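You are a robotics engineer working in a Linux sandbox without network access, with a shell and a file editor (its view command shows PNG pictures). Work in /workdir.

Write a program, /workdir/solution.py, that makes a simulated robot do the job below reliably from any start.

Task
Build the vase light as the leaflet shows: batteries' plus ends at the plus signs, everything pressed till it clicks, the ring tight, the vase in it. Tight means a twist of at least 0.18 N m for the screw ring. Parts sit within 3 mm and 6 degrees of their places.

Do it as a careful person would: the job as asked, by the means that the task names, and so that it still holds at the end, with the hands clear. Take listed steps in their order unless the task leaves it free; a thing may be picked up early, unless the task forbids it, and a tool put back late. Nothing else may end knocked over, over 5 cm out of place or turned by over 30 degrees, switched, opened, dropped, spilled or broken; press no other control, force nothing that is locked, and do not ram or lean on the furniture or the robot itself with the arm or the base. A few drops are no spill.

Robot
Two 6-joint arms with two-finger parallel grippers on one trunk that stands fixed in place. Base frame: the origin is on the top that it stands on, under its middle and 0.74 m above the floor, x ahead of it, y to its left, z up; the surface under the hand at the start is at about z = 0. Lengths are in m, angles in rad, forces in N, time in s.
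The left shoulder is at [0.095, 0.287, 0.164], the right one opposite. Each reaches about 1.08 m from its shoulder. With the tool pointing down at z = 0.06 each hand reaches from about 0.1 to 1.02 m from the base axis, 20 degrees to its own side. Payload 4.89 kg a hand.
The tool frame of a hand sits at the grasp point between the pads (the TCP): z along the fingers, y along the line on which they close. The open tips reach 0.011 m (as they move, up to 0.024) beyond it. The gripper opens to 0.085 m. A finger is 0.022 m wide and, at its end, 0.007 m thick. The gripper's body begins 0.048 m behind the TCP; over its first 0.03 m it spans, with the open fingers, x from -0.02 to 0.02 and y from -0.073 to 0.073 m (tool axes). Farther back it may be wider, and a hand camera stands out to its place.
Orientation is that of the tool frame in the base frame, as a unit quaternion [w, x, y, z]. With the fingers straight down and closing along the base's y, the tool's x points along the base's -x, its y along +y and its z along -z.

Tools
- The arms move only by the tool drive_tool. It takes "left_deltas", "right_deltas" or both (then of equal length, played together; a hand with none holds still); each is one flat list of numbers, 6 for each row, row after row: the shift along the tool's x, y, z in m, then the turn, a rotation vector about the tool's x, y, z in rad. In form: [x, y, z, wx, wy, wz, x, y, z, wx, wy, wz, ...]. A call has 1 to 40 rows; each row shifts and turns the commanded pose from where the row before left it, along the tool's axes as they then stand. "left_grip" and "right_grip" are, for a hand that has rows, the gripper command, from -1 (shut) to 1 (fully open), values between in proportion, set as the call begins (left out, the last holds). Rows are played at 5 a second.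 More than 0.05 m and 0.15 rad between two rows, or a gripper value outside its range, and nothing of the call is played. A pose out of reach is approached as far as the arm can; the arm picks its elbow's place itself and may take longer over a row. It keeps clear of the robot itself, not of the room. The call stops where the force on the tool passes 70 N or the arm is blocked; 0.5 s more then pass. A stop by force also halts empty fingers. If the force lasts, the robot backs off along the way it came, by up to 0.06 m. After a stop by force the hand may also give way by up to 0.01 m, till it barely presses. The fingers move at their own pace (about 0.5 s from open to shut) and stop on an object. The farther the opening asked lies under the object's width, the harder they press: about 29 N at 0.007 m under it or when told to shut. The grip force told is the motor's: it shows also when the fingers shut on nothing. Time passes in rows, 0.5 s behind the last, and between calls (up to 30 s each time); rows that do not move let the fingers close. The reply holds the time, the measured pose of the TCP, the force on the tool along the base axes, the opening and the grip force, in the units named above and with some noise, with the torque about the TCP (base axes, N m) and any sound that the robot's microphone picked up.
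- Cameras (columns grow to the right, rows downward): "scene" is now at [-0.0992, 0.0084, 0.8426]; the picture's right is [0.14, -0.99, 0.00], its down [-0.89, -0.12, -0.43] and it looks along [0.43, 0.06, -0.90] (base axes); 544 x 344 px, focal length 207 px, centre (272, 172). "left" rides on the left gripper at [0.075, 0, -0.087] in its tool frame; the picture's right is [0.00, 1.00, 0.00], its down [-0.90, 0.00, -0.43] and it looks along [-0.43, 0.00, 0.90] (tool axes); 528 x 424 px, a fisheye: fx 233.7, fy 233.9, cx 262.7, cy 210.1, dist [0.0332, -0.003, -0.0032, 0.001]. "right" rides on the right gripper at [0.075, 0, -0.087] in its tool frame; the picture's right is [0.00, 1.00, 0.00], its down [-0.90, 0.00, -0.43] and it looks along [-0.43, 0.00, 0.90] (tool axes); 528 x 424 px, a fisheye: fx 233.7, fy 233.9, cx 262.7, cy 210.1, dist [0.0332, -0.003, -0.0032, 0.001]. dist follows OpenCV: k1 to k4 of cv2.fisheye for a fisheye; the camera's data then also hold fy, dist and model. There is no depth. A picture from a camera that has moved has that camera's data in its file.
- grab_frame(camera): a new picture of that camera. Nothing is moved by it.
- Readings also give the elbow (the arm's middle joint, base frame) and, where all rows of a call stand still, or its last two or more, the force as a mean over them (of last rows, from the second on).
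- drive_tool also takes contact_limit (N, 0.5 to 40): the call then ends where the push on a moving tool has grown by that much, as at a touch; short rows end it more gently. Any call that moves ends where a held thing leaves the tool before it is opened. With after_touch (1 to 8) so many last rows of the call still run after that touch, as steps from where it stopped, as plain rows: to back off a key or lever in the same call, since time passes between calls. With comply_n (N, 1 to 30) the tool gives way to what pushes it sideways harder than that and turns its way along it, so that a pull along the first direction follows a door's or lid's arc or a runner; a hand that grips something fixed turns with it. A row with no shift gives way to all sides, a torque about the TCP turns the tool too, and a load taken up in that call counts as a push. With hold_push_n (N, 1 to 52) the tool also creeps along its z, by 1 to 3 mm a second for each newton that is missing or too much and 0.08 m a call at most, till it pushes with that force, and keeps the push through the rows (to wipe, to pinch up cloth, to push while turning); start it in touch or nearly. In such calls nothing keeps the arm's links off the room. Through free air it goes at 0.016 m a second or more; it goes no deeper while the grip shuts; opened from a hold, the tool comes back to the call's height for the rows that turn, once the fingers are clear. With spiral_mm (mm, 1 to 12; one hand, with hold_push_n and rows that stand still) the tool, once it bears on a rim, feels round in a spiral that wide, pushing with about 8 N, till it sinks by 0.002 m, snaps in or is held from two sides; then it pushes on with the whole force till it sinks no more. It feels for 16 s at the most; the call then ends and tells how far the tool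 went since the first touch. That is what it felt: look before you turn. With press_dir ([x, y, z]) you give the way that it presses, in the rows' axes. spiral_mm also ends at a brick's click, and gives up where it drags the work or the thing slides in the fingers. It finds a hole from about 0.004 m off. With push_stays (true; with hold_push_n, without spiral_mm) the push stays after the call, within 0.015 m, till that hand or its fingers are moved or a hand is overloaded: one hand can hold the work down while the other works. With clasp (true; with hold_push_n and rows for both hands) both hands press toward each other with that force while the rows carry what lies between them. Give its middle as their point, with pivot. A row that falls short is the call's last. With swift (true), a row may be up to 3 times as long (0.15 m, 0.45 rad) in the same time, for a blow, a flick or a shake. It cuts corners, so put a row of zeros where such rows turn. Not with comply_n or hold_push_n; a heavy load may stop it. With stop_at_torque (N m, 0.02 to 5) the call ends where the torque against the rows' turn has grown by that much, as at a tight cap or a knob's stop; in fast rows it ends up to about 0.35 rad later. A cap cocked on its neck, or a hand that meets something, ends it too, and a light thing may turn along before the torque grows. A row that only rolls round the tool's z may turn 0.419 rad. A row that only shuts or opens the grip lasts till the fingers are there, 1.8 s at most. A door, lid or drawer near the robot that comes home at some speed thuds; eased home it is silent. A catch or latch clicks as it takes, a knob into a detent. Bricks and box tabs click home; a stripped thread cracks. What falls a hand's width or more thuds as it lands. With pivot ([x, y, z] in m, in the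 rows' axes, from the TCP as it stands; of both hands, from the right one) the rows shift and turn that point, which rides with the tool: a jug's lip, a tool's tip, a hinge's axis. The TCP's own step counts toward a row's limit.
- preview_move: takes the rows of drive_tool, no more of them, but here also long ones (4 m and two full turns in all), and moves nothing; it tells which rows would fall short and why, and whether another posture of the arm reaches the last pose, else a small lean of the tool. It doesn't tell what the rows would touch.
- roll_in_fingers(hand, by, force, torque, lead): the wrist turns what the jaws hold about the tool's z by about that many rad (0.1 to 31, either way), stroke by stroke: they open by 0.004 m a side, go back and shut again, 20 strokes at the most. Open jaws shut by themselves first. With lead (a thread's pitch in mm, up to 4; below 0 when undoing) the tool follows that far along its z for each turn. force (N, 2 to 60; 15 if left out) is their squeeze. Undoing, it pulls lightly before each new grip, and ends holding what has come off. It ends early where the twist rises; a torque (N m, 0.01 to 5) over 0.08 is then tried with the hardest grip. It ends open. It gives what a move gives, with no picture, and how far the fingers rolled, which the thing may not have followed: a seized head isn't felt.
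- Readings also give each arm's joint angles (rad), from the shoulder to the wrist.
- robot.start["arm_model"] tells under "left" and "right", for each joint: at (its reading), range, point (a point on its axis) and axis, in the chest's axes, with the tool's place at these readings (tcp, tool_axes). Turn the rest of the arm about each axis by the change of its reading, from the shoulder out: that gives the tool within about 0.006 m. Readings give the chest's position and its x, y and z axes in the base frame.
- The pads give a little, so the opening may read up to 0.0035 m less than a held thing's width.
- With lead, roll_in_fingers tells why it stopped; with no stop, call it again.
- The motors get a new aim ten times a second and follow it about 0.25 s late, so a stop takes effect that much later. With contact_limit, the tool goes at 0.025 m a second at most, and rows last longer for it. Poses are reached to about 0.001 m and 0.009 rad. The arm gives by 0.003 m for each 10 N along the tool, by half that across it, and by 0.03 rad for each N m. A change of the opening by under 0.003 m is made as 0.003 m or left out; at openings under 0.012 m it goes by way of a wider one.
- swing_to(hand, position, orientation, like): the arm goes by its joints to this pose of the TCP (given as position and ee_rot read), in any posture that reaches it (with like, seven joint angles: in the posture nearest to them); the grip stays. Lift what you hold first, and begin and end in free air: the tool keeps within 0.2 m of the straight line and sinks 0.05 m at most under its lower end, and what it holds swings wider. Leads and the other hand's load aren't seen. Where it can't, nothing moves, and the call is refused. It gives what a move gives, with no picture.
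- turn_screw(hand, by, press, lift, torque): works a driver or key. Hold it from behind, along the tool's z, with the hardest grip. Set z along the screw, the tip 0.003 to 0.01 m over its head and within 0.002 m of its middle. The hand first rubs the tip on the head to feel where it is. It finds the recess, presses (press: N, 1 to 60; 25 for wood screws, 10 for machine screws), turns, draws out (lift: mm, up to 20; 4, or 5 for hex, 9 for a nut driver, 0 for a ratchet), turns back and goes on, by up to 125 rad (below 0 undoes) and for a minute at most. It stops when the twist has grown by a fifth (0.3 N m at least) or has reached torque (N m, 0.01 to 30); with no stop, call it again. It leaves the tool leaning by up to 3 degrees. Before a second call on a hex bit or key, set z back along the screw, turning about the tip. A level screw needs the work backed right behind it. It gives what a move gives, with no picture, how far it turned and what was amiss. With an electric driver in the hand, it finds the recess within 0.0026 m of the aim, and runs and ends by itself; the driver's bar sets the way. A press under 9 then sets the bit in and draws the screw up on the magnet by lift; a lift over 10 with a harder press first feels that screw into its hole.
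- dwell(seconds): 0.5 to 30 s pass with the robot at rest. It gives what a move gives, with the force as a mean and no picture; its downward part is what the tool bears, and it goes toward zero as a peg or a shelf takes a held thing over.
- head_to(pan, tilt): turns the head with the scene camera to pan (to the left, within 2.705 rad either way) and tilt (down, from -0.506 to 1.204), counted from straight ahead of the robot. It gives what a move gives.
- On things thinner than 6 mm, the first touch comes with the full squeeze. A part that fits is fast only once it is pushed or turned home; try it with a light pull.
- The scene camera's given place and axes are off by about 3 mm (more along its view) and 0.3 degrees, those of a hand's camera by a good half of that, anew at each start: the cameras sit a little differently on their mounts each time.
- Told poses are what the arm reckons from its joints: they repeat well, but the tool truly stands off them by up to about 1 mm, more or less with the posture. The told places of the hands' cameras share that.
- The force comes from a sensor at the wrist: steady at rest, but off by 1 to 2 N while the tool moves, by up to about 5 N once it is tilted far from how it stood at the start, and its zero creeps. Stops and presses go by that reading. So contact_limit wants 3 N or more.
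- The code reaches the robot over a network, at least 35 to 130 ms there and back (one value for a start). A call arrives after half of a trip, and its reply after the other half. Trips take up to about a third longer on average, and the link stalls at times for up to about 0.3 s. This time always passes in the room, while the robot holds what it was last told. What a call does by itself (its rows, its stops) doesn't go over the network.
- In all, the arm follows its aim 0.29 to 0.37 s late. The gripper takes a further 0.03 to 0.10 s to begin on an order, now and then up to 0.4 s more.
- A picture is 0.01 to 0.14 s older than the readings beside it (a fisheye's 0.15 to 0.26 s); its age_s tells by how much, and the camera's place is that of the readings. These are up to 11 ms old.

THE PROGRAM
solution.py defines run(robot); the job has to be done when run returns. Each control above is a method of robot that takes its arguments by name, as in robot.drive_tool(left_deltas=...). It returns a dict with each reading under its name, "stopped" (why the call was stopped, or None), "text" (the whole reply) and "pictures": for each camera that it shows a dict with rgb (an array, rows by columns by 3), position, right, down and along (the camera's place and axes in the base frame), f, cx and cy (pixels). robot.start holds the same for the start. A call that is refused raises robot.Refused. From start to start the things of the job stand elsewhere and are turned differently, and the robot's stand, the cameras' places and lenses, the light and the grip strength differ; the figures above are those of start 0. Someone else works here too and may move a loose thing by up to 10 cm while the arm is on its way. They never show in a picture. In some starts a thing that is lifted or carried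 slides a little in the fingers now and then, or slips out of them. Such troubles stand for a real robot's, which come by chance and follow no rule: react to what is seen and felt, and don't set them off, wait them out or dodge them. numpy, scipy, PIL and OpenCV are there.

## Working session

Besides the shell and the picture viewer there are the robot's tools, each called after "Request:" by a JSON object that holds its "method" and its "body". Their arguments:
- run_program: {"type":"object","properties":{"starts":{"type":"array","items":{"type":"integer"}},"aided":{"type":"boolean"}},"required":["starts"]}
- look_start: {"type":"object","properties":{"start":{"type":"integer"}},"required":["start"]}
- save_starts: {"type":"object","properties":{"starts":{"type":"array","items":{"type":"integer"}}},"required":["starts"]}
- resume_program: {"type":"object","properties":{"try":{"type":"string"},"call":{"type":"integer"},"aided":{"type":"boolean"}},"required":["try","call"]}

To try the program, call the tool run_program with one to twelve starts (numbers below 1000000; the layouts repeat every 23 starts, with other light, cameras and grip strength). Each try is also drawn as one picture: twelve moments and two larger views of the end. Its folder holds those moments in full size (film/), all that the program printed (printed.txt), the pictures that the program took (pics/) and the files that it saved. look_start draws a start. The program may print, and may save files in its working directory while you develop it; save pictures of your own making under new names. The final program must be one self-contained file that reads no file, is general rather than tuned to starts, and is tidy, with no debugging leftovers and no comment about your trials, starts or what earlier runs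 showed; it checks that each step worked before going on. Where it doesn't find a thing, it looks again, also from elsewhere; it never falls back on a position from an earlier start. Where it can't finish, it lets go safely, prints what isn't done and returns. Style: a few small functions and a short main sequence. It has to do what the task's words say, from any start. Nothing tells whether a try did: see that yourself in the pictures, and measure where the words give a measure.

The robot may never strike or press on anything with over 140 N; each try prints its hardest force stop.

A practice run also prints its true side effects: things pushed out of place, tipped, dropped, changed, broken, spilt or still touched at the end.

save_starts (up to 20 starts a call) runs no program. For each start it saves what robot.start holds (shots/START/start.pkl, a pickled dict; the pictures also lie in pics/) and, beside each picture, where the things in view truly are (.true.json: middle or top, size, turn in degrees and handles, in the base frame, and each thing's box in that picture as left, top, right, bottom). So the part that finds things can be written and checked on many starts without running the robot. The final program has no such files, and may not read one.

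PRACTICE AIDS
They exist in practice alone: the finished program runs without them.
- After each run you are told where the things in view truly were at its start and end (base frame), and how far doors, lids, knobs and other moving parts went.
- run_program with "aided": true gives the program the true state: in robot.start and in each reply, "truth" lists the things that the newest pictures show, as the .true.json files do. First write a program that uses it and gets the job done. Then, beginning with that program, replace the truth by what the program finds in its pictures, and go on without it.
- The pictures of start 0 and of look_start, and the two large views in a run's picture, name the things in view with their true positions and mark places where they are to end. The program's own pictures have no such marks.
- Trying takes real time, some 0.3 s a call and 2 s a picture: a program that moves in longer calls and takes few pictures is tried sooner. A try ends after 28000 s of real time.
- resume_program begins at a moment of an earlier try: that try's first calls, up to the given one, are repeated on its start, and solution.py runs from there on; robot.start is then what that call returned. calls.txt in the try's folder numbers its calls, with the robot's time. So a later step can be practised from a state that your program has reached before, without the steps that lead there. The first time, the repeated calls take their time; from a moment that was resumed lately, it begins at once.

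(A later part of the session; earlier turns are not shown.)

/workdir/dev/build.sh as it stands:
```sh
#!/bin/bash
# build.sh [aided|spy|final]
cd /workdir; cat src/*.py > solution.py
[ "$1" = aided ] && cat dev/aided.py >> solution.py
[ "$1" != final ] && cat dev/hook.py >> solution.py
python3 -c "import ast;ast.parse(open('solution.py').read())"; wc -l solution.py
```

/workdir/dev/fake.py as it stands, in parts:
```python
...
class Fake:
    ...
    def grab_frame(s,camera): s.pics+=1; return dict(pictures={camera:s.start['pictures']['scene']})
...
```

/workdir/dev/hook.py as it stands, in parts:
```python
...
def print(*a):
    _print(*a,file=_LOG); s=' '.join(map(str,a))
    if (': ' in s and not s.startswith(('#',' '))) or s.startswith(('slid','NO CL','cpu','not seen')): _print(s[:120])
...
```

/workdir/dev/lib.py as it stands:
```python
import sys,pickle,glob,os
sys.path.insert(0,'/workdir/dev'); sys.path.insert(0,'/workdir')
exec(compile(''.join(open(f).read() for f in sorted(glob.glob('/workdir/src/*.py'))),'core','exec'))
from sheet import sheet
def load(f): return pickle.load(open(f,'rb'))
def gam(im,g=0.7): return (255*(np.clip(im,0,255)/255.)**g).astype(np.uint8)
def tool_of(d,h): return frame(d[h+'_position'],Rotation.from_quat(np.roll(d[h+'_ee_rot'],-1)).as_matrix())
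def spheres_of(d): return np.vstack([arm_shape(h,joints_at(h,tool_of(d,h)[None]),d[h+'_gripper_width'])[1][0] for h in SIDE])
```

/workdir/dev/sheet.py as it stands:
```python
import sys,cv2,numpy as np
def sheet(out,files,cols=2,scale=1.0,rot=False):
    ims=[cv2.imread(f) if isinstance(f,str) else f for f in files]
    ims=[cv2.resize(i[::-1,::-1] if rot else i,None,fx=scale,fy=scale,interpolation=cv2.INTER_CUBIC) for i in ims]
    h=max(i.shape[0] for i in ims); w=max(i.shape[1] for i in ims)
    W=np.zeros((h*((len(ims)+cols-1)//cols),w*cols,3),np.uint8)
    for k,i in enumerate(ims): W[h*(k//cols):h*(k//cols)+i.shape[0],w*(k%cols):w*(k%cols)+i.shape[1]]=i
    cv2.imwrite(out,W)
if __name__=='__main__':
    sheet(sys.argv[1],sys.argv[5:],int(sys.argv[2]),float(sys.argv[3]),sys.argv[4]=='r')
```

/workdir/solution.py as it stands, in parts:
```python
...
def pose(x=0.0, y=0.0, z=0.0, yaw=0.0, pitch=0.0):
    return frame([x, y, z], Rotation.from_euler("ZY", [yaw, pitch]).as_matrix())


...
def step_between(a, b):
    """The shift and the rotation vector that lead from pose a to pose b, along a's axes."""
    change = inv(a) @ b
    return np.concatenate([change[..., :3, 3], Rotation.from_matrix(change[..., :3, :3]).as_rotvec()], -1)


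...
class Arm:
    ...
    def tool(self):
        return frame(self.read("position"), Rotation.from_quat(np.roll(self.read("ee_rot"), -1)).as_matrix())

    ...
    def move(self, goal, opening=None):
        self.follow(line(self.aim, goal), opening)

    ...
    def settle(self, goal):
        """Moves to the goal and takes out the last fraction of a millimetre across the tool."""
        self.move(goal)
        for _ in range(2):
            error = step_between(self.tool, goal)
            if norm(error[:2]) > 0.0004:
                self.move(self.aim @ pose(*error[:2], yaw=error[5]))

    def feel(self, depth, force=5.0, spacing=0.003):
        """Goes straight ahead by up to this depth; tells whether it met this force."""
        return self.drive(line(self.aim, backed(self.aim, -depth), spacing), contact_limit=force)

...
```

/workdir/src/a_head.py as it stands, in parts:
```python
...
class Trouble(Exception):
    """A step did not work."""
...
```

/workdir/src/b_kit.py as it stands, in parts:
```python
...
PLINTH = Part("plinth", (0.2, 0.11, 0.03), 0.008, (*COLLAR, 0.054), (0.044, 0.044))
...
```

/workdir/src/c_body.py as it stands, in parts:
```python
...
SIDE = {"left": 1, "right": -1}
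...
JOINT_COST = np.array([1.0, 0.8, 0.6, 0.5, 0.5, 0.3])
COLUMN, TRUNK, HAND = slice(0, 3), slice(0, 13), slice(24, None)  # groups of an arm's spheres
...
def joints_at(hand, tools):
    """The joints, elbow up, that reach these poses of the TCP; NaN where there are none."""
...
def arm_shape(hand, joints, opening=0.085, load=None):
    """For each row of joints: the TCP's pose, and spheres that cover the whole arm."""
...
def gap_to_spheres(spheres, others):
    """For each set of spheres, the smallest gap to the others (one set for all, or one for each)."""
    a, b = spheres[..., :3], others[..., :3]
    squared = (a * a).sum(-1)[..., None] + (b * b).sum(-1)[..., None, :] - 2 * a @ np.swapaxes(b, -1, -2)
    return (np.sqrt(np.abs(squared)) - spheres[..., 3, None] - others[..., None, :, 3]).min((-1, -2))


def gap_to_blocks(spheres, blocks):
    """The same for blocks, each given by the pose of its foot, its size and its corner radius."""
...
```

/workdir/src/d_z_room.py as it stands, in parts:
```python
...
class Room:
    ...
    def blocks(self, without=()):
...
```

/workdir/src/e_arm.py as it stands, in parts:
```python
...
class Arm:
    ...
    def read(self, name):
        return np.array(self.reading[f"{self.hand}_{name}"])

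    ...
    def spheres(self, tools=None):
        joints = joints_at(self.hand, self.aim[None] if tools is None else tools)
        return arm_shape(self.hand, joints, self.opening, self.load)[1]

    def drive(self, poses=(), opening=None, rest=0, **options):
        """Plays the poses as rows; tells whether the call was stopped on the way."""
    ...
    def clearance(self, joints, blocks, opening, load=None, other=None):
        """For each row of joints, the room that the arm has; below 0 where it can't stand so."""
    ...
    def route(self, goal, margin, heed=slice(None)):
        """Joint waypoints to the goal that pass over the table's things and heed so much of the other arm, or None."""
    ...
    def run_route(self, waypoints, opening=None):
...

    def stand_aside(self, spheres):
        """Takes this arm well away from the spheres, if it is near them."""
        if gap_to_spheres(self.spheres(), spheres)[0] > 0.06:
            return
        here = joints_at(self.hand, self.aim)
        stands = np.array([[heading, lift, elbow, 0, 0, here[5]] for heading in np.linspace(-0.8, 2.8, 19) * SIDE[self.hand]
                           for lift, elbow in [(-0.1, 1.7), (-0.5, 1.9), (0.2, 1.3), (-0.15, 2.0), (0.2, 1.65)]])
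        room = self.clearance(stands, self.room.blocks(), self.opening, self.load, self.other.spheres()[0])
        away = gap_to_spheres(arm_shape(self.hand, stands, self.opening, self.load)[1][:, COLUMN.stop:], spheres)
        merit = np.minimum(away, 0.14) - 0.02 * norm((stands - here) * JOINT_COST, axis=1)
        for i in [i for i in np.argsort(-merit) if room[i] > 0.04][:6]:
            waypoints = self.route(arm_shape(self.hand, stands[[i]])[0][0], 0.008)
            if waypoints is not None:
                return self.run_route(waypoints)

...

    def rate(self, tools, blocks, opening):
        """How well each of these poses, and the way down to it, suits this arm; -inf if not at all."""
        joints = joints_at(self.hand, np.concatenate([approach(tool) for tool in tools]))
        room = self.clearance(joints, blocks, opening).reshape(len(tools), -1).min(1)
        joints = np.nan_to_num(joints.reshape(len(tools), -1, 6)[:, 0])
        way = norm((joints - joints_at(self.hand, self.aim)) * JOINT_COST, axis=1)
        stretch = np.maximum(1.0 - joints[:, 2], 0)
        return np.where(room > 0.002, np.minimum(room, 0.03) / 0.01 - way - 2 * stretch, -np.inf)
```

```bash
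cd /workdir; cat > /tmp/dbg4.py <<'EOF'
import sys; sys.path.insert(0,'/workdir/dev')
import lib
from lib import *
_r=lib.roll_range
def rr(arm):
    r=_r(arm); print(arm.hand,r,joints_at(arm.hand,arm.aim).round(2),arm.aim[:3,3].round(3),file=sys.stderr)
    if r[1]-r[0]<1:
        angles=np.linspace(-3,3,13); J=joints_at(arm.hand,arm.aim)-np.outer(angles,np.eye(6)[5]); S=arm_shape(arm.hand,J,.067)[1]
        G=np.array([gap_to_blocks(S[:,3:],[b]) for b in arm.room.blocks(without=[PLINTH])]+[gap_to_spheres(S[:,3:],arm.other.spheres()[0])-.02])
        print([(int(a),int(b*1000)) for a,b in zip(G.argmin(0),G.min(0))],file=sys.stderr); raise SystemExit
    return r
lib.roll_range=rr
exec(open('/workdir/dev/fake.py').read())
EOF
python3 /tmp/dbg4.py 0 1 2 2>&1 | cut -c1-300
```

```text
left (np.float64(-0.19999999999999982), np.float64(5.500000000000002)) [-0.8  -0.21  2.53  0.    0.    2.69] [0.172 0.112 0.071]
0 cpu 3 t 291 calls 136 pics 49 l:bat l:cov l:puc l:cap l:rin r:kno r:vas []
left (np.float64(-0.19999999999999982), np.float64(5.500000000000002)) [-1.02  0.54  1.61  0.    0.    2.67] [ 0.286 -0.2    0.071]
1 cpu 11 t 305 calls 148 pics 51 l:bat l:cov l:puc l:cap l:rin/0.2 l:rin l:kno r:vas []
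left (np.float64(3.608224830031759e-16), np.float64(5.273559366969494e-16)) [-1.19  0.28  2.02  0.   -0.    2.83] [ 0.124 -0.103  0.071]
[(9, 25), (9, 28), (1, 22), (9, 16), (9, 18), (9, 15), (9, -12), (9, -13), (9, 13), (9, 19), (9, 16), (9, 30), (9, 29)]
```

```bash
cd /workdir; sed -i 's/raise SystemExit/print({p.name:v[:3,3].round(3) for p,v in arm.room.places.items()},arm.other.aim[:3,3],len(G),file=sys.stderr); raise SystemExit/' /tmp/dbg4.py; python3 /tmp/dbg4.py 0 1 2 2>&1 | cut -c1-300 | tail -1
```

```text
{'plinth': array([ 0.179, -0.071,  0.   ]), 'vase': array([ 0.355, -0.116,  0.   ]), 'dimmer knob': array([0.45, 0.35, 0.  ])} [ 0.52706719 -0.3779538   0.33343056] 10
```

```bash
cd /workdir; python3 - <<'EOF'
s=open('src/e_arm.py').read()
i=s.index('    def stand_aside'); j=s.index('    def rate(')
s=s[:i]+'''    def stand_aside(self, spheres, wanted=0.06):
        """Takes this arm away from the spheres, if it is nearer than wanted; tells whether it is clear of them."""
        if gap_to_spheres(self.spheres(), spheres)[0] > wanted:
            return True
        here = joints_at(self.hand, self.aim)
        stands = np.array([[heading, lift, elbow, 0, 0, here[5]] for heading in np.linspace(-0.8, 2.8, 19) * SIDE[self.hand]
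                           for lift, elbow in [(-0.1, 1.7), (-0.5, 1.9), (0.2, 1.3), (-0.15, 2.0), (0.2, 1.65)]])
        tools, shapes = arm_shape(self.hand, stands, self.opening, self.load)
        room = self.clearance(stands, self.room.blocks(), self.opening, self.load, self.other.spheres()[0])
        away = gap_to_spheres(shapes[:, COLUMN.stop:], spheres)
        merit = np.minimum(away, wanted + 0.08) - 0.02 * norm((stands - here) * JOINT_COST, axis=1)
        for i in [i for i in np.argsort(-merit) if room[i] > 0.03][:4]:
            waypoints = self.route(tools[i], 0.008)
            if waypoints is not None:
                self.run_route(waypoints)
                break
        return gap_to_spheres(self.spheres(), spheres)[0] > 0.025

    def travel(self, tools, opening=None):
        """Goes to the first of these poses, with the other arm out of the way of them all."""
        needed = joints_at(self.hand, np.array(tools))
        for margin in (0.02, 0.01, 0.005, 0.002):
            spheres = arm_shape(self.hand, needed, self.opening, self.load)[1][:, COLUMN.stop:].reshape(-1, 4)
            if not self.other.stand_aside(spheres):
                self.stand_aside(self.other.spheres()[0], 0.25)
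                self.other.stand_aside(spheres)
            waypoints = self.route(tools[0], margin)
            if waypoints is not None:
                return self.run_route(waypoints, opening)
            waypoints = self.route(tools[0], margin, heed=COLUMN)
            if waypoints is not None:
                needed = np.vstack([needed, *np.linspace(waypoints[:-1], waypoints[1:], 8)])
        raise Trouble(f"the {self.hand} arm finds no free way")

'''+s[j:]
open('src/e_arm.py','w').write(s)
EOF
(timeout 280 python3 dev/fake.py 0 1 2 3 4 5 6 7 8 9 10 > /tmp/f1.txt 2>&1 & timeout 280 python3 dev/fake.py 11 12 13 14 15 16 17 18 19 20 21 22 > /tmp/f2.txt 2>&1; wait); cat /tmp/f1.txt /tmp/f2.txt | cut -c1-250 | awk '{printf "%s cpu%s t%s %s | ", $1,$3,$5,$NF}'; dev/build.sh aided
```

```text
0 cpu3 t291 [] | 1 cpu7 t308 [] | 2 cpu17 t329 [] | 3 cpu3 t292 [] | 4 cpu4 t317 [] | 5 cpu9 t333 [] | 6 cpu36 t383 [] | 7 cpu17 t315 [] | 8 cpu8 t298 [] | 9 cpu15 t373 [] | 10 cpu4 t316 [] | 11 cpu4 t320 [] | 12 cpu12 t346 [] | 13 cpu7 t285 [] | 14 cpu3 t286 [] | 15 cpu3 t295 [] | 16 cpu3 t306 [] | 17 cpu36 t329 [] | 18 cpu17 t330 [] | 19 cpu4 t298 [] | 20 cpu20 t304 it"] | 21 cpu27 t353 [] | 22 cpu20 t285 [] | 944 solution.py
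```

```bash
grep "^20" /tmp/f2.txt | cut -c1-400
```

```text
20 cpu 20 t 304 calls 147 pics 52 l:pli (0.00,0) (0.01,-1) l:bat l:cov l:puc l:cap r:rin l:kno l:vas ["first battery: the plinth stands where the hands can't work on it"]
```

Request:
{"method": "run_program", "body": {"starts": [1,4,5,6,12,3], "aided": true}}

```text
start 1: the program ran to its end; ended at 384 s after 240 calls; force stops 0; side effects: none; picture: runs/016_start1/film.png
truly, at the start (base frame, m): walnut plinth middle [0.231, -0.169, 0.021], turned -40.0 degrees; diffuser cap middle [0.407, -0.24, 0.008], turned -170.0 degrees; orange bud vase middle [0.471, -0.402, 0.058], turned -171.0 degrees; battery middle [0.047, 0.104, 0.015], turned -54.0 degrees; battery middle [0.073, 0.069, 0.015], turned -54.0 degrees; battery cover middle [0.044, -0.232, 0.01], turned -5.0 degrees; lamp puck middle [0.379, -0.161, 0.012], turned -82.0 degrees; screw ring middle [0.277, -0.471, 0.016], turned -165.0 degrees; dimmer knob middle [0.189, 0.034, 0.009], turned 0.0 degrees; leaflet middle [0.505, 0.012, 0.133], turned -37.0 degrees; corner post middle [0.601, -0.552, 0.054], turned -45.0 degrees; dome nut middle [0.543, -0.602, 0.009], turned -45.0 degrees; corner post middle [0.636, -0.587, 0.054], turned -45.0 degrees; dome nut middle [0.582, -0.641, 0.009], turned -45.0 degrees; corner post middle [0.672, -0.622, 0.054], turned -45.0 degrees; post holder middle [0.654, -0.605, 0.012], turned -45.0 degrees
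truly, at the end (base frame, m): walnut plinth middle [0.231, -0.168, 0.021], turned -41.0 degrees; diffuser cap middle [0.286, -0.199, 0.049], turned -176.0 degrees; orange bud vase middle [0.286, -0.199, 0.118], turned -131.0 degrees; battery cover middle [0.199, -0.125, 0.037], turned -41.0 degrees; screw ring middle [0.286, -0.199, 0.052], turned -95.0 degrees; dimmer knob middle [0.217, -0.203, 0.039], turned -85.0 degrees; leaflet middle [0.505, 0.012, 0.133], turned -37.0 degrees
screw ring: the left hand did not arrive (stopped in row 5 (left hand): the held thing left the tool; the commanded pose
screw ring: the screw ring is not in the fingers
cpu 9.5

start 4: the program ran to its end; ended at 400 s after 230 calls; force stops 0; side effects: none; picture: runs/016_start4/film.png
truly, at the start (base frame, m): walnut plinth middle [0.248, -0.095, 0.021], turned -21.0 degrees; diffuser cap middle [0.414, -0.172, 0.008], turned 26.0 degrees; orange bud vase middle [0.393, -0.352, 0.058], turned 9.0 degrees; battery middle [0.217, 0.249, 0.015], turned -97.0 degrees; battery middle [0.212, 0.205, 0.015], turned -97.0 degrees; battery cover middle [0.2, 0.428, 0.01], turned -87.0 degrees; lamp puck middle [0.211, 0.053, 0.012], turned -147.0 degrees; screw ring middle [0.05, -0.129, 0.016], turned -169.0 degrees; dimmer knob middle [0.325, 0.402, 0.009], turned -62.0 degrees; leaflet middle [0.634, -0.122, 0.133], turned -99.0 degrees; cell holder middle [0.215, 0.228, 0.006], turned -97.0 degrees
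truly, at the end (base frame, m): walnut plinth middle [0.248, -0.097, 0.021], turned -22.0 degrees; diffuser cap middle [0.31, -0.108, 0.05], turned 23.0 degrees; orange bud vase middle [0.31, -0.109, 0.118], turned 53.0 degrees; battery cover middle [0.204, -0.067, 0.038], turned 158.0 degrees; screw ring middle [0.31, -0.108, 0.052], turned -44.0 degrees; dimmer knob middle [0.246, -0.135, 0.039], turned -36.0 degrees; leaflet middle [0.634, -0.122, 0.133], turned -99.0 degrees
NO CLICK first battery
slid second battery [1.7 0.2 0.4]
NO CLICK battery cover
dimmer knob: the left hand did not arrive (out of reach)
cpu 12.5

start 5: the program ran to its end; ended at 189 s after 122 calls; force stops 0; side effects: none; picture: runs/016_start5/film.png
truly, at the start (base frame, m): walnut plinth middle [0.325, 0.311, 0.021], turned -51.0 degrees; diffuser cap middle [0.316, 0.124, 0.008], turned 101.0 degrees; orange bud vase middle [0.207, -0.108, 0.058], turned 54.0 degrees; battery middle [0.429, 0.559, 0.015], turned -110.0 degrees; battery middle [0.414, 0.517, 0.015], turned -110.0 degrees; battery cover middle [0.242, 0.606, 0.01], turned -4.0 degrees; screw ring middle [0.128, 0.014, 0.016], turned -178.0 degrees; dimmer knob middle [0.277, 0.493, 0.009], turned -161.0 degrees; leaflet middle [0.612, 0.182, 0.133], turned -77.0 degrees; cell holder middle [0.422, 0.539, 0.006], turned -110.0 degrees
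truly, at the end (base frame, m): walnut plinth middle [0.343, 0.316, 0.021], turned -67.0 degrees; diffuser cap middle [0.316, 0.124, 0.008], turned 101.0 degrees; orange bud vase middle [0.207, -0.108, 0.058], turned 54.0 degrees; battery middle [0.327, 0.383, 0.019], turned -67.0 degrees; battery middle [0.34, 0.354, 0.019], turned -67.0 degrees; battery cover middle [0.379, 0.596, 0.017], turned 124.0 degrees; lamp puck middle [0.114, 0.215, 0.012], turned 172.0 degrees; screw ring middle [0.128, 0.014, 0.016], turned -178.0 degrees; dimmer knob middle [0.277, 0.493, 0.009], turned -161.0 degrees; cell holder middle [0.422, 0.539, 0.006], turned -110.0 degrees; leaflet middle [0.612, 0.182, 0.133], turned -77.0 degrees; corner post middle [0.285, -0.265, 0.054], turned -90.0 degrees
battery cover: the fingers don't get down beside the battery cover
battery cover: the fingers don't get down beside the battery cover
battery cover: the fingers don't get down beside the battery cover
battery cover: the fingers don't get down beside the battery cover
Not done: the battery cover is not in its place
cpu 3.5

start 6: the program ran to its end; ended at 105 s after 57 calls; force stops 0; side effects: none; picture: runs/016_start6/film.png
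truly, at the start (base frame, m): walnut plinth middle [0.23, 0.377, 0.021], turned -138.0 degrees; diffuser cap middle [0.058, 0.299, 0.008], turned 121.0 degrees; orange bud vase middle [0.212, 0.018, 0.058], turned -68.0 degrees; battery middle [0.308, 0.66, 0.015], turned -75.0 degrees; battery middle [0.319, 0.617, 0.015], turned -75.0 degrees; battery cover middle [0.112, 0.628, 0.01], turned 14.0 degrees; lamp puck middle [0.244, 0.195, 0.012], turned -107.0 degrees; screw ring middle [0.086, 0.145, 0.016], turned 63.0 degrees; dimmer knob middle [0.171, 0.772, 0.009], turned -83.0 degrees; lantern roof middle [0.41, -0.27, 0.028], turned -90.0 degrees; cell holder middle [0.313, 0.64, 0.006], turned -75.0 degrees; corner post middle [0.285, -0.265, 0.054], turned -90.0 degrees; corner post middle [0.285, -0.315, 0.054], turned -90.0 degrees; corner post middle [0.285, -0.215, 0.054], turned -90.0 degrees; corner post middle [0.285, -0.165, 0.054], turned -90.0 degrees
truly, at the end (base frame, m): walnut plinth middle [0.29, 0.372, 0.021], turned -134.0 degrees; diffuser cap middle [0.058, 0.299, 0.008], turned 121.0 degrees; orange bud vase middle [0.212, 0.018, 0.058], turned -68.0 degrees; battery middle [0.346, 0.413, 0.019], turned -134.0 degrees; battery middle [0.319, 0.617, 0.015], turned -75.0 degrees; battery cover middle [0.112, 0.628, 0.01], turned 14.0 degrees; lamp puck middle [0.244, 0.195, 0.012], turned -107.0 degrees; screw ring middle [0.086, 0.145, 0.016], turned 63.0 degrees; cell holder middle [0.313, 0.64, 0.006], turned -75.0 degrees; leaflet middle [0.621, 0.272, 0.133], turned -83.0 degrees; corner post middle [0.285, -0.165, 0.054], turned -90.0 degrees; corner post middle [0.285, -0.215, 0.054], turned -90.0 degrees
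first battery: the left hand did not arrive (out of reach)
first battery: no hand gets at the first battery
first battery: no hand gets at the first battery
first battery: no hand gets at the first battery
Not done: the first battery is not in its place
cpu 8.2

start 12: the program ran to its end; ended at 187 s after 86 calls; force stops 0; side effects: none; picture: runs/016_start12/film.png
truly, at the start (base frame, m): walnut plinth middle [0.23, -0.274, 0.021], turned -4.0 degrees; diffuser cap middle [0.287, -0.483, 0.008], turned 149.0 degrees; orange bud vase middle [0.411, -0.393, 0.058], turned 126.0 degrees; battery middle [0.069, 0.192, 0.015], turned -37.0 degrees; battery middle [0.104, 0.165, 0.015], turned -37.0 degrees; battery cover middle [0.163, -0.047, 0.01], turned -120.0 degrees; lamp puck middle [0.452, -0.241, 0.012], turned 20.0 degrees; screw ring middle [0.441, -0.484, 0.016], turned 127.0 degrees; dimmer knob middle [0.082, -0.173, 0.009], turned -163.0 degrees; leaflet middle [0.538, -0.012, 0.133], turned -38.0 degrees; dome nut middle [0.543, -0.603, 0.009], turned -45.0 degrees; dome nut middle [0.582, -0.641, 0.009], turned -45.0 degrees; dome nut middle [0.621, -0.68, 0.009], turned -45.0 degrees; corner post middle [0.601, -0.552, 0.054], turned -45.0 degrees; corner post middle [0.636, -0.587, 0.054], turned -45.0 degrees; dome nut middle [0.66, -0.719, 0.009], turned -45.0 degrees
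truly, at the end (base frame, m): walnut plinth middle [0.301, -0.266, 0.021], turned -33.0 degrees; diffuser cap middle [0.287, -0.483, 0.008], turned 149.0 degrees; orange bud vase middle [0.411, -0.393, 0.058], turned 126.0 degrees; battery middle [0.069, 0.192, 0.015], turned -37.0 degrees; battery middle [0.104, 0.165, 0.015], turned -37.0 degrees; battery cover middle [0.163, -0.047, 0.01], turned -120.0 degrees; lamp puck middle [0.452, -0.241, 0.012], turned 20.0 degrees; screw ring middle [0.441, -0.484, 0.016], turned 127.0 degrees; dimmer knob middle [0.082, -0.173, 0.009], turned -163.0 degrees; cell holder middle [0.085, 0.179, 0.006], turned -37.0 degrees; leaflet middle [0.538, -0.012, 0.133], turned -38.0 degrees
first battery: the plinth is not in the fingers
first battery: the right hand did not arrive (out of reach)
first battery: the right hand did not arrive (out of reach)
first battery: the right hand did not arrive (out of reach)
Not done: the first battery is not in its place
cpu 11.8

start 3: the program ran to its end; ended at 432 s after 248 calls; force stops 0; side effects: none; picture: runs/016_start3/film.png
truly, at the start (base frame, m): walnut plinth middle [0.5, 0.378, 0.021], turned 144.0 degrees; diffuser cap middle [0.405, 0.142, 0.008], turned 142.0 degrees; orange bud vase middle [0.213, 0.16, 0.058], turned 147.0 degrees; battery middle [0.581, 0.548, 0.015], turned -116.0 degrees; battery middle [0.562, 0.508, 0.015], turned -116.0 degrees; battery cover middle [0.32, 0.469, 0.01], turned 126.0 degrees; lamp puck middle [0.313, 0.256, 0.012], turned 126.0 degrees; screw ring middle [0.116, 0.076, 0.016], turned 75.0 degrees; dimmer knob middle [0.404, 0.559, 0.009], turned -18.0 degrees; leaflet middle [0.484, -0.04,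 0.133], turned -146.0 degrees; cell holder middle [0.572, 0.529, 0.006], turned -116.0 degrees
truly, at the end (base frame, m): walnut plinth middle [0.498, 0.377, 0.021], turned 143.0 degrees; diffuser cap middle [0.442, 0.405, 0.05], turned -172.0 degrees; orange bud vase middle [0.441, 0.405, 0.118], turned -157.0 degrees; battery cover middle [0.532, 0.336, 0.037], turned 143.0 degrees; screw ring middle [0.441, 0.405, 0.052], turned -30.0 degrees; dimmer knob middle [0.51, 0.413, 0.039], turned -112.0 degrees; cell holder middle [0.572, 0.529, 0.006], turned -116.0 degrees; corner post middle [-0.057, -0.106, 0.054], turned -135.0 degrees; corner post middle [-0.092, -0.141, 0.054], turned -135.0 degrees; corner post middle [-0.127, -0.177, 0.054], turned -135.0 degrees; lantern roof middle [-0.042, -0.269, 0.028], turned -135.0 degrees; leaflet middle [0.484, -0.04, 0.133], turned -146.0 degrees; post holder middle [-0.11, -0.159, 0.012], turned -135.0 degrees; dome nut middle [-0.107, -0.048, 0.009], turned -135.0 degrees
slid second battery [-0.4  0.1 -1.7]
battery cover: the left hand did not arrive (stopped in row 5 (left hand): the held thing left the tool; the commanded p
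battery cover: the battery cover is not in the fingers
slid lamp puck [0.  0.4 5.2]
cpu 6.0
```

```bash
cd /workdir; S(){ grep -n -B$3 -A$4 -m1 "$2" runs/016_start$1/log.txt | cut -c1-230 | sed 's/^[0-9]*.//'; echo ----; }; S 1 "did not arrive" 8 12; S 4 "NO CLICK first" 9 0; S 4 "NO CLICK battery cover" 11 0; S 4 "did not arrive" 6 5; S 5 "don't get down" 22 0
```

```text
#142 t224 l move<home_in<take n5 [0.2954, -0.3715, 0.0728] F [-0.3, 0.1, 0.6] w 0.0732 0.0
#143 pic left screw ring ['home_in', 'take', 'fetch']
#144 t225 l move<settle<take n3 [0.2955, -0.3718, 0.0583] F [0.0, 0.0, 0.1] w 0.0732 0.0
#145 t226 l move<settle<take n3 [0.2943, -0.3714, 0.0583] F [0.1, -0.2, -0.1] w 0.0732 0.1
#146 t227 l move<settle<take n3 [0.2953, -0.3726, 0.0583] F [-0.1, -0.3, 0.4] w 0.0732 0.1
#147 t230 l feel<take<fetch n8 [0.2951, -0.3724, 0.0284] F [0.0, -0.7, 0.7] w 0.0732 0.1
#148 t231 l take<fetch n1 [0.2951, -0.3724, 0.0285] F [-0.4, 0.4, 3.1] w 0.0559 32.3
#149 t233 l move<fetch n6 [0.295, -0.3724, 0.1766] F [0.2, -1.0, -0.4] w 0.0 25.4 stopped in row 5 (left hand): the held thing left the tool; the commanded pose is now the measured one
screw ring: the left hand did not arrive (stopped in row 5 (left hand): the held thing left the tool; the commanded pose is now the measured one)
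#150 t234 l move<rise<back_off n3 [0.2949, -0.3722, 0.2003] F [0.0, -0.4, -0.7] w 0.0 25.6
#151 t238 l travel<home_in<bring_over_seat n14 [0.2859, -0.1986, 0.2189] F [-0.1, -0.8, -0.1] w 0.0 26.0
screw ring: the screw ring is not in the fingers
#152 t240 l travel<look_at<search n5 [0.2859, -0.158, 0.3] F [-0.2, -0.8, -0.8] w 0.0852 0.0
#153 pic left screw ring ['look_at', 'search', 'fetch']
      moved screw ring ([0.295, -0.372, 0.016], -81.0, 0) -> ([0.289, -0.335, 0.016], -81.0, 0)
#154 t242 l travel<home_in<take n8 [0.2887, -0.3348, 0.1783] F [0.2, -0.2, 0.1] w 0.0732 0.0
#155 pic left screw ring ['home_in', 'take', 'fetch']
#156 t244 l move<home_in<take n5 [0.2888, -0.3351, 0.0732] F [0.1, -0.2, -0.2] w 0.0732 0.1
#157 pic left screw ring ['home_in', 'take', 'fetch']
#158 t245 l move<settle<take n3 [0.2888, -0.3351, 0.0584] F [-0.2, -0.7, 0.1] w 0.0732 0.1
#159 t247 l feel<take<fetch n8 [0.2886, -0.3348, 0.028] F [-0.1, -0.3, 0.4] w 0.0732 0.1
----
#31 t52 r move<settle<seat n3 [0.1886, -0.0594, 0.0613] F [-0.4, 0.8, 0.4] w 0.0141 25.1
#32 t54 r feel<seat n13 [0.1885, -0.0588, 0.045] F [-0.3, 1.5, -2.3] w 0.0141 24.6 stopped in row 11 (right hand): the force on the tool changed by as much as was asked; the commanded pose now lies on the row's line, as far alo
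first battery touch [0.  0.  3.9]
#33 t57 r feel<seat n14 [0.1888, -0.0587, 0.0434] F [-0.3, 0.2, 1.3] w 0.0141 24.5 stopped in row 10 (right hand): the force on the tool changed by as much as was asked; the commanded pose now lies on the row's line, as far alo
first battery pressed [0.2 0.3 2.3] False
#34 t58 r release<seat n1 [0.1888, -0.0587, 0.0434] F [-0.3, -0.3, 0.5] w 0.0201 0.2
#35 t60 r move<release<seat n4 [0.1883, -0.0595, 0.0882] F [-0.5, -0.4, -0.7] w 0.0201 0.0
#36 pic right plinth ['seat']
#37 t61 r move<seat n5 [0.1883, -0.0595, 0.1931] F [-0.4, -0.5, 0.6] w 0.0201 0.1
NO CLICK first battery
----
#96 t165 l move<settle<seat n3 [0.2023, -0.0659, 0.0778] F [0.4, 0.6, 0.8] w 0.0141 25.2
#97 t166 l move<settle<seat n3 [0.2036, -0.0668, 0.0779] F [0.2, 0.0, 0.3] w 0.0141 24.8
#98 t169 l feel<seat n13 [0.2035, -0.0668, 0.0603] F [0.3, 0.7, 1.2] w 0.0141 24.6 stopped in row 11 (left hand): the force on the tool changed by as much as was asked; the commanded pose now lies on the row's line, as far alo
battery cover touch [ 0.1 -0.1  1.3]
#99 t171 l feel<seat n12 [0.2035, -0.0668, 0.0602] F [-0.5, 1.2, 2.3] w 0.0141 24.7 stopped in row 10 (left hand): the force on the tool changed by as much as was asked; the commanded pose now lies on the row's line, as far al
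battery cover pressed [ 0.1 -0.1  1.2] False
#100 t172 l release<seat n1 [0.2035, -0.0668, 0.0602] F [0.4, 0.0, 0.4] w 0.0261 0.0
#101 t174 l move<release<seat n4 [0.2035, -0.0672, 0.1049] F [0.7, 0.5, -0.7] w 0.0261 0.0
#102 pic left plinth ['seat']
      moved battery cover ([0.203, -0.066, 0.08], 159.0, 0) -> ([0.204, -0.067, 0.038], 159.0, 0)
#103 t176 l move<seat n5 [0.2033, -0.0673, 0.2097] F [0.0, -0.2, 0.1] w 0.0261 0.0
NO CLICK battery cover
----
#191 t321 r feel<take<fetch n8 [0.3248, 0.4016, 0.0263] F [-0.7, 0.6, 0.6] w 0.0393 0.0
#192 t322 r take<fetch n1 [0.3248, 0.4017, 0.0265] F [-0.6, 0.2, 0.6] w 0.0213 24.5
#193 t324 r move<fetch n6 [0.3252, 0.4018, 0.1773] F [0.4, 0.3, 0.4] w 0.0213 25.0
#194 t337 r stand_aside<travel<home_in n34 [0.6385, -0.3983, 0.2303] F [-0.2, 0.3, 0.2] w 0.0213 24.9
#195 t347 l stand_aside<travel<home_in n40 [-0.3684, 0.7514, 0.424] F [-0.5, 0.8, 0.1] w 0.0531 0.0
#196 t350 l stand_aside<travel<home_in n4 [-0.4353, 0.7431, 0.3729] F [0.1, 0.5, 0.5] w 0.0531 0.0
dimmer knob: the left hand did not arrive (out of reach)
#197 t354 r travel<home_in<bring_over_seat n19 [0.2466, -0.1348, 0.2065] F [0.2, 0.1, 0.8] w 0.0213 24.7
#198 pic right plinth ['home_in', 'bring_over_seat', 'seat']
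      in hand dimmer knob [-0.4  0.4 17.5] tilt 0 size [0.022, 0.022, 0.017] [0.18, 0.197]
#199 t356 r move<home_in<bring_over_seat n5 [0.2464, -0.1359, 0.1019] F [0.2, 0.8, 0.9] w 0.0213 24.8
#200 pic right plinth ['home_in', 'bring_over_seat', 'seat']
----
#71 t111 l move<home_in<take n5 [0.2512, 0.6051, 0.0768] F [1.0, -0.3, -0.7] w 0.0315 0.0
#72 pic left battery cover ['home_in', 'take', 'fetch']
#73 t113 l move<settle<take n3 [0.2483, 0.606, 0.0616] F [0.9, 0.0, -0.1] w 0.0315 0.1
#74 t114 l move<settle<take n3 [0.2483, 0.606, 0.0616] F [0.8, -0.4, -0.1] w 0.0315 0.1
#75 t116 l move<settle<take n3 [0.2472, 0.6054, 0.0615] F [0.9, -0.3, -0.2] w 0.0315 0.0
#76 t118 l feel<take<fetch n8 [0.242, 0.6054, 0.032] F [1.0, -0.6, 0.0] w 0.0315 0.1
#77 t119 l take<fetch n1 [0.242, 0.6054, 0.0321] F [1.0, -0.7, 0.3] w 0.0141 39.7
#78 t121 l move<fetch n6 [0.2714, 0.6033, 0.1788] F [0.9, -0.4, -0.6] w 0.0141 39.8
#79 t130 l travel<set_down<fetch n36 [0.3574, 0.6165, 0.1786] F [0.6, 0.8, 0.5] w 0.0141 39.9
#80 t132 l move<set_down<fetch n6 [0.3716, 0.5903, 0.0566] F [0.6, 0.7, 0.2] w 0.0141 39.7
#81 t134 l set_down<fetch n16 [0.3714, 0.5906, 0.0461] F [0.7, 0.6, 1.2] w 0.0141 39.4 stopped in row 8 (left hand): the force on the tool changed by as much as was asked; the commanded pose now lies on the row's line, as far a
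#82 t135 l release<set_down<fetch n1 [0.3714, 0.5906, 0.0461] F [0.7, 0.2, 0.6] w 0.0261 0.1
#83 t137 l move<release<set_down n6 [0.3573, 0.6165, 0.1932] F [0.8, 0.7, 0.1] w 0.0261 0.0
#84 t139 l travel<home_in<take n4 [0.3711, 0.5906, 0.1821] F [0.2, -0.2, 0.2] w 0.0321 0.0
#85 pic left battery cover ['home_in', 'take', 'fetch']
      moved battery cover ([0.242, 0.606, 0.01], -4.0, 0) -> ([0.372, 0.591, 0.016], 119.0, 9)
#86 t141 l move<home_in<take n5 [0.372, 0.5916, 0.077] F [0.7, 0.1, -0.1] w 0.0321 0.0
#87 pic left battery cover ['home_in', 'take', 'fetch']
#88 t142 l move<settle<take n3 [0.3719, 0.5917, 0.0617] F [0.5, -0.2, 0.2] w 0.0321 0.1
#89 t144 l move<settle<take n3 [0.3725, 0.5907, 0.0618] F [-0.1, 0.0, 0.0] w 0.0321 0.1
#90 t145 l move<settle<take n3 [0.3716, 0.5911, 0.062] F [0.4, 0.1, 0.2] w 0.0321 0.0
#91 t147 l feel<take<fetch n8 [0.3715, 0.5914, 0.0389] F [0.3, 0.0, 1.1] w 0.0315 0.1 stopped in row 8 (left hand): the force on the tool changed by as much as was asked; the commanded pose now lies on the row's line, as far a
battery cover: the fingers don't get down beside the battery cover
----
```

```bash
cd /workdir; S(){ grep -n -B$3 -A$4 -m1 "$2" runs/016_start$1/log.txt | cut -c1-230 | sed 's/^[0-9]*.//'; echo ----; }; S 6 "did not arrive" 9 3; S 12 "not in the fing" 4 14; S 3 "did not arrive" 5 10; S 3 "slid lamp" 6 0
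```

```text
      in hand battery [ 0.2  0.5 21.2] tilt 11 size [0.014, 0.05, 0.014] [0.056, 0.073]
#50 t90 l move<settle<seat n3 [0.3451, 0.4117, 0.0602] F [0.1, -0.5, 0.2] w 0.014 29.0
#51 t92 l move<settle<seat n3 [0.3452, 0.4125, 0.0602] F [0.2, -0.5, -0.1] w 0.014 29.3
#52 t94 l feel<seat n13 [0.3453, 0.4124, 0.0439] F [1.1, 0.2, -2.5] w 0.014 28.4 stopped in row 10 (left hand): the force on the tool changed by as much as was asked; the commanded pose now lies on the row's line, as far along 
first battery touch [ 0.1 -0.2  3.9]
#53 t98 l feel<seat n14 [0.3458, 0.4123, 0.0364] F [-4.7, -6.1, 19.8] w 0.0137 28.6 heard: snap
first battery pressed [ 0.5 -0.5 -3.6] True
#54 t100 l release<seat n1 [0.3457, 0.4121, 0.0366] F [-0.3, -1.3, 0.1] w 0.0193 0.0
#55 t101 l move<release<seat n4 [0.3451, 0.4124, 0.0747] F [0.1, 0.0, -0.3] w 0.0196 0.0
first battery: the left hand did not arrive (out of reach)
#56 t103 l back_off n1 [0.3452, 0.4125, 0.0746] F [0.5, -0.2, -0.5] w 0.0255 0.0
#57 t105 l move<rise<back_off n6 [0.3453, 0.4126, 0.2002] F [0.2, -0.4, -0.7] w 0.0255 0.0
first battery: no hand gets at the first battery
----
#18 pic left plinth ['home_in', 'take', 'shift_plinth']
#19 t44 l move<settle<take n3 [0.2925, -0.2665, 0.0835] F [0.0, -0.2, 0.6] w 0.0624 0.1
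#20 t46 l feel<take<shift_plinth n8 [0.2924, -0.2666, 0.0531] F [-0.1, 0.0, 0.1] w 0.0624 0.1
#21 t48 l take<shift_plinth<fetch n1 [0.2923, -0.2666, 0.0534] F [0.1, -0.2, 0.1] w 0.0 17.9
first battery: the plinth is not in the fingers
#22 t49 l back_off n1 [0.2924, -0.2668, 0.0536] F [0.1, 0.3, 0.1] w 0.0499 0.1
#23 t51 l move<rise<back_off n6 [0.2924, -0.2668, 0.1994] F [0.1, 0.3, -0.3] w 0.0499 0.1
#24 t53 l travel<look_at<search n5 [0.2915, -0.2268, 0.2996] F [0.0, -0.8, 0.0] w 0.0848 0.0
#25 pic left plinth ['look_at', 'search', 'fetch']
      moved walnut plinth ([0.23, -0.274, 0.021], -4.0, 0) -> ([0.274, -0.313, 0.021], -3.0, 0)
#26 t58 l travel<home_in<take n6 [0.3367, -0.3044, 0.2032] F [0.0, -0.4, -0.3] w 0.0619 0.0
#27 pic left plinth ['home_in', 'take', 'shift_plinth']
#28 t60 l move<home_in<take n5 [0.3361, -0.3043, 0.0982] F [-0.1, -0.1, -0.1] w 0.0619 0.1
#29 pic left plinth ['home_in', 'take', 'shift_plinth']
#30 t62 l move<settle<take n3 [0.3361, -0.3047, 0.0839] F [0.0, 0.2, 0.0] w 0.0619 0.1
#31 t63 l move<settle<take n3 [0.3363, -0.3035, 0.0837] F [0.1, -0.1, 0.2] w 0.0619 0.1
#32 t65 l move<settle<take n3 [0.3371, -0.3045, 0.0837] F [0.1, -0.3, 0.0] w 0.0619 0.0
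#33 t67 l feel<take<shift_plinth n8 [0.337, -0.3046, 0.0538] F [0.1, -0.1, 0.7] w 0.0619 0.1
#34 t69 l take<shift_plinth<fetch n1 [0.3368, -0.3045, 0.0539] F [-0.8, -0.1, 0.3] w 0.046 27.8
----
#100 t179 l move<settle<take n3 [0.2775, 0.5988, 0.0618] F [0.4, 0.0, 0.2] w 0.0317 0.1
#101 t181 l feel<take<fetch n8 [0.277, 0.5981, 0.0318] F [-0.2, 0.0, 0.4] w 0.0317 0.0
#102 t182 l take<fetch n1 [0.277, 0.5981, 0.0319] F [-0.1, 0.0, 1.3] w 0.0141 39.5
#103 t184 l move<fetch n6 [0.2772, 0.5984, 0.1816] F [-0.1, 0.3, -0.3] w 0.0141 39.6
#104 t186 l travel<home_in<bring_over_seat n19 [0.3558, 0.5697, 0.2025] F [-0.1, -0.3, 0.2] w 0.0 31.5 heard: thud stopped in row 5 (left hand): the held thing left the tool; the commanded pose is now the measured one
battery cover: the left hand did not arrive (stopped in row 5 (left hand): the held thing left the tool; the commanded pose is now the measured one)
#105 t190 l travel<home_in<bring_over_seat n14 [0.5346, 0.3364, 0.2086] F [0.1, 0.8, -0.1] w 0.0 32.0
battery cover: the battery cover is not in the fingers
#106 t192 l travel<look_at<search n5 [0.5691, 0.316, 0.2996] F [-0.3, 0.4, 0.1] w 0.0851 0.1
#107 pic left battery cover ['look_at', 'search', 'fetch']
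      moved battery cover ([0.277, 0.598, 0.01], -95.0, 0) -> ([0.324, 0.583, 0.01], -117.0, 0)
#108 t196 l travel<home_in<take n15 [0.3239, 0.5826, 0.1821] F [0.8, 0.0, -0.4] w 0.0317 0.1
#109 pic left battery cover ['home_in', 'take', 'fetch']
#110 t198 l move<home_in<take n5 [0.3237, 0.5825, 0.077] F [-0.2, 0.1, 0.2] w 0.0317 0.0
#111 pic left battery cover ['home_in', 'take', 'fetch']
#112 t199 l move<settle<take n3 [0.3236, 0.5826, 0.0623] F [-0.4, 0.0, -0.1] w 0.0317 0.0
----
#136 t238 l feel<take<fetch n8 [0.313, 0.256, 0.0367] F [0.5, 0.0, 0.6] w 0.0496 0.1
#137 t240 l take<fetch n1 [0.3132, 0.256, 0.0368] F [0.1, -0.1, 0.4] w 0.0317 39.3
#138 t242 l move<fetch n6 [0.3125, 0.2548, 0.1863] F [-0.2, 0.1, -0.8] w 0.0317 39.4
#139 t244 l travel<home_in<bring_over_seat n7 [0.4428, 0.4038, 0.2165] F [0.0, 0.4, -0.4] w 0.0317 40.0
#140 pic left plinth ['home_in', 'bring_over_seat', 'seat']
      in hand lamp puck [-0.   0.1 30.5] tilt 0 size [0.032, 0.032, 0.023] [0.175, 0.198]
slid lamp puck [0.  0.4 5.2]
----
```

```bash
cd /workdir; S(){ grep -n -B$3 -A$4 -m1 "$2" runs/016_start$1/log.txt | cut -c1-200 | sed 's/^[0-9]*.//'; echo ----; }; S 12 "did not arrive" 14 12; python3 - <<'EOF'
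import pickle,glob
for n in (36,60,102):
  for f in sorted(glob.glob('/workdir/runs/016_start4/p*.pkl')):
    d=pickle.load(open(f,'rb'))
    if d['n']>=n:
        print(f[-8:],[(t['name'][-7:],t['centre'],t['yaw'],t['tilt'],t['foot_top_z']) for t in d['truth'] if t['name'][-5:] in('ttery','linth','cover') and t['centre'][1]<0.1]); break
EOF
grep -h "touch\|pressed" runs/016_start*/log.txt | grep -v "^#" | sort | cut -c1-60 | tr -s ' ' | paste - - - | column -t -s$'\t'
```

```text
      moved walnut plinth ([0.279, -0.278, 0.021], -20.0, 0) -> ([0.301, -0.266, 0.021], -33.0, 0)
#62 t110 l stand_aside<travel<calibrate n10 [0.4587, -0.0156, 0.3653] F [0.4, 0.1, 0.2] w 0.0564 0.1
#63 t117 r travel<calibrate<home_in n28 [0.3011, -0.3063, 0.1694] F [0.4, -0.1, 0.0] w 0.0852 0.1
#64 pic right first battery ['calibrate', 'home_in', 'take']
#65 t121 r travel<calibrate<home_in n15 [0.3414, -0.2662, 0.2402] F [-0.2, 0.1, -0.1] w 0.0852 0.1
#66 pic right first battery ['calibrate', 'home_in', 'take']
#67 t125 r travel<calibrate<home_in n15 [0.3013, -0.2259, 0.15] F [0.2, 0.1, 0.1] w 0.0852 0.0
#68 pic right first battery ['calibrate', 'home_in', 'take']
#69 t127 l stand_aside<travel<home_in n6 [0.3552, 0.0555, 0.3329] F [0.4, -0.1, -0.5] w 0.0564 0.1
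#70 t132 r stand_aside<travel<home_in n20 [0.3881, -0.8948, 0.2301] F [0.2, 0.4, 0.4] w 0.0852 0.1
#71 t134 l stand_aside<travel<home_in n6 [0.3548, -0.0764, 0.2292] F [0.1, -0.1, 0.4] w 0.0564 0.1
#72 t138 l stand_aside<travel<home_in n11 [0.3105, 0.2321, 0.3609] F [0.5, -0.5, 0.3] w 0.0564 0.0
#73 t140 l stand_aside<travel<home_in n3 [0.3105, 0.2321, 0.3609] F [0.6, -0.6, 0.0] w 0.0564 0.1
#74 t148 r travel<home_in<take n39 [0.1028, 0.1837, 0.2168] F [0.3, 0.3, 0.3] w 0.0316 0.0 right hand out of reach, approached as far as the arm can: row 36 (row 36: the arm would meet the other ar
first battery: the right hand did not arrive (out of reach)
#75 t153 r stand_aside<travel<home_in n22 [0.6223, -0.285, 0.2322] F [0.0, 0.3, 0.5] w 0.0316 0.1
#76 t156 l stand_aside<travel<home_in n11 [0.3544, -0.0764, 0.2298] F [0.2, -0.1, 0.3] w 0.0564 0.1
#77 t160 l stand_aside<travel<home_in n11 [0.3107, 0.2319, 0.3607] F [0.4, 0.0, 0.2] w 0.0564 0.0
#78 t161 l stand_aside<travel<home_in n3 [0.3107, 0.2319, 0.3607] F [0.4, -0.2, 0.2] w 0.0564 0.0
#79 t166 r travel<home_in<take n21 [0.0944, 0.184, 0.1885] F [0.3, 0.2, 0.1] w 0.0316 0.1 right hand out of reach, approached as far as the arm can: row 19 (row 19: the arm would meet the other arm
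first battery: the right hand did not arrive (out of reach)
#80 t167 r move<rise<back_off n3 [0.0945, 0.1838, 0.2001] F [0.3, 0.3, -0.2] w 0.0319 0.1
#81 t172 r stand_aside<travel<home_in n21 [0.6226, -0.2853, 0.2276] F [0.1, 0.3, -0.2] w 0.0316 0.1
#82 t176 l stand_aside<travel<home_in n11 [0.3544, -0.0762, 0.2296] F [-0.3, 0.2, 0.2] w 0.0564 0.0
#83 t179 l stand_aside<travel<home_in n11 [0.3096, 0.2318, 0.3608] F [0.3, -0.4, 0.1] w 0.0564 0.0
#84 t181 l stand_aside<travel<home_in n3 [0.3097, 0.2318, 0.3608] F [0.2, -0.8, 0.5] w 0.0564 0.0
#85 t185 r travel<home_in<take n21 [0.0951, 0.185, 0.1873] F [0.7, 0.0, 0.0] w 0.0316 0.1 right hand out of reach, approached as far as the arm can: row 19 (row 19: the arm would meet the other arm
----
p036.pkl [(' plinth', [0.247, -0.096, 0.021], -21.0, 0, [0.0, 0.042]), ('battery', [0.189, -0.06, 0.021], -21.0, 13, [0.013, 0.03])]
p062.pkl [(' plinth', [0.248, -0.096, 0.021], -21.0, 0, [0.0, 0.042]), ('battery', [0.189, -0.06, 0.021], -21.0, 13, [0.013, 0.03]), ('battery', [0.219, -0.072, 0.019], -21.0, 11, [0.011, 0.027])]
p102.pkl [(' plinth', [0.248, -0.096, 0.021], -21.0, 0, [0.0, 0.042]), ('battery', [0.189, -0.06, 0.021], -21.0, 13, [0.013, 0.03]), ('battery', [0.219, -0.072, 0.019], -21.0, 11, [0.011, 0.027]), ('y cover', [0.204, -0.067, 0.038], 159.0, 0, [0.028, 0.047])]bash: column: command not found
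```

```bash
cd /workdir; cat > dev/probe_head.py <<'EOF'
class R0:
    places={}; 
def mk(robot,hand):
    a=Arm(robot,hand,R0()); return a
def show(a,tag=''):
    r=a.reading; h=a.hand; T=a.tool
    print(tag,r[h+'_position'],'Ft',(np.array(r[h+'_contact_force'])@T[:3,:3]).round(1),'M',r[h+'_moment'],r[h+'_gripper_width'],[l[:70] for l in r['text'].split('\n') if not l.startswith(('left','right','chest','head ','t:'))])
def tr(a,names):
    r=a.robot.grab_frame(camera=a.hand)
    print([(t['name'][-6:],t['centre'],t['yaw'],t['tilt'],t['foot_top_z']) for t in r['truth'] if t['name'].split()[-1] in names and norm(np.subtract(t['centre'],a.tool[:3,3]))<.13])
    return r
EOF
cat > dev/probe.sh <<'EOF'
#!/bin/bash
cd /workdir; cat src/*.py dev/probe_head.py - > solution.py
EOF
chmod +x dev/probe.sh; dev/probe.sh <<'EOF'
def run(robot):
    a=mk(robot,'right'); T0=a.aim; tr(a,['battery','plinth'])
    for ax in (0,1):
      out=[]
      for o in (-3,-2,-1.5,-1,-.5,0,.5,1,1.5,2,3):
        d=[0,0]; d[ax]=o/1000
        a.settle(T0@pose(*d,0.006)); a.feel(0.016,3,0.001)
        e=step_between(T0,a.tool)[:3]*1000; out.append((o,round(e[ax],1),round(e[2],1)))
        a.move(T0@pose(*d,0.006))
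      print(ax,*[f'{o}:{float(e)}/{float(z)}' for o,e,z in out])
    tr(a,['battery','plinth'])
EOF
```

```text
(no output)
```

Request:
{"method": "resume_program", "body": {"try": "016_start4", "call": 31, "aided": true}}

```text
start 4: the program ran to its end; ended at 197 s after 90 calls; force stops 0; side effects: vl cell0 is still touched; picture: runs/017_start4/film.png
truly, at the start (base frame, m): walnut plinth middle [0.248, -0.095, 0.021], turned -21.0 degrees; diffuser cap middle [0.414, -0.172, 0.008], turned 26.0 degrees; orange bud vase middle [0.393, -0.352, 0.058], turned 9.0 degrees; battery middle [0.217, 0.249, 0.015], turned -97.0 degrees; battery middle [0.212, 0.205, 0.015], turned -97.0 degrees; battery cover middle [0.2, 0.428, 0.01], turned -87.0 degrees; lamp puck middle [0.211, 0.053, 0.012], turned -147.0 degrees; screw ring middle [0.05, -0.129, 0.016], turned -169.0 degrees; dimmer knob middle [0.325, 0.402, 0.009], turned -62.0 degrees; leaflet middle [0.634, -0.122, 0.133], turned -99.0 degrees; cell holder middle [0.215, 0.228, 0.006], turned -97.0 degrees
truly, at the end (base frame, m): walnut plinth middle [0.247, -0.096, 0.021], turned -21.0 degrees; diffuser cap middle [0.414, -0.172, 0.008], turned 26.0 degrees; orange bud vase middle [0.393, -0.352, 0.058], turned 9.0 degrees; battery middle [0.185, -0.059, 0.034], turned -21.0 degrees; battery middle [0.212, 0.205, 0.015], turned -97.0 degrees; battery cover middle [0.2, 0.428, 0.01], turned -87.0 degrees; lamp puck middle [0.211, 0.053, 0.012], turned -147.0 degrees; screw ring middle [0.05, -0.129, 0.016], turned -169.0 degrees; dimmer knob middle [0.325, 0.402, 0.009], turned -62.0 degrees; cell holder middle [0.215, 0.228, 0.006], turned -97.0 degrees; leaflet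 middle [0.634, -0.122, 0.133], turned -99.0 degrees
[('plinth', [0.248, -0.095, 0.021], -21.0, 0, [0.0, 0.042]), ('attery', [0.189, -0.061, 0.039], -21.0, 13, [0.031, 0.048])]
0 -3:-2.8/5.1 -2:-1.9/13.6 -1.5:-1.9/14.8 -1:-1.1/14.9 -0.5:-0.5/14.1 0:0.2/14.7 0.5:0.9/14.8 1:0.8/14.7 1.5:0.9/14.6 2:1.2/14.7 3:3.3/14.9
1 -3:-3.4/4.7 -2:-1.4/8.8 -1.5:-1.4/14.0 -1:-0.3/14.6 -0.5:-0.5/14.0 0:0.0/14.2 0.5:0.2/13.9 1:0.9/14.6 1.5:0.8/14.9 2:1.4/15.0 3:2.5/15.1
[('plinth', [0.247, -0.096, 0.021], -21.0, 0, [0.0, 0.042]), ('attery', [0.185, -0.059, 0.034], -21.0, 12, [0.025, 0.043])]
```

```bash
cd /workdir; dev/probe.sh <<'EOF'
def run(robot):
    a=mk(robot,'right'); show(a); tr(a,['battery','plinth'])
    for i in range(13):
        a.drive([a.aim@pose(z=.001)],rest=2); show(a,i)
        if a.clicked: break
    tr(a,['battery','plinth'])
EOF
```

```text
(no output)
```

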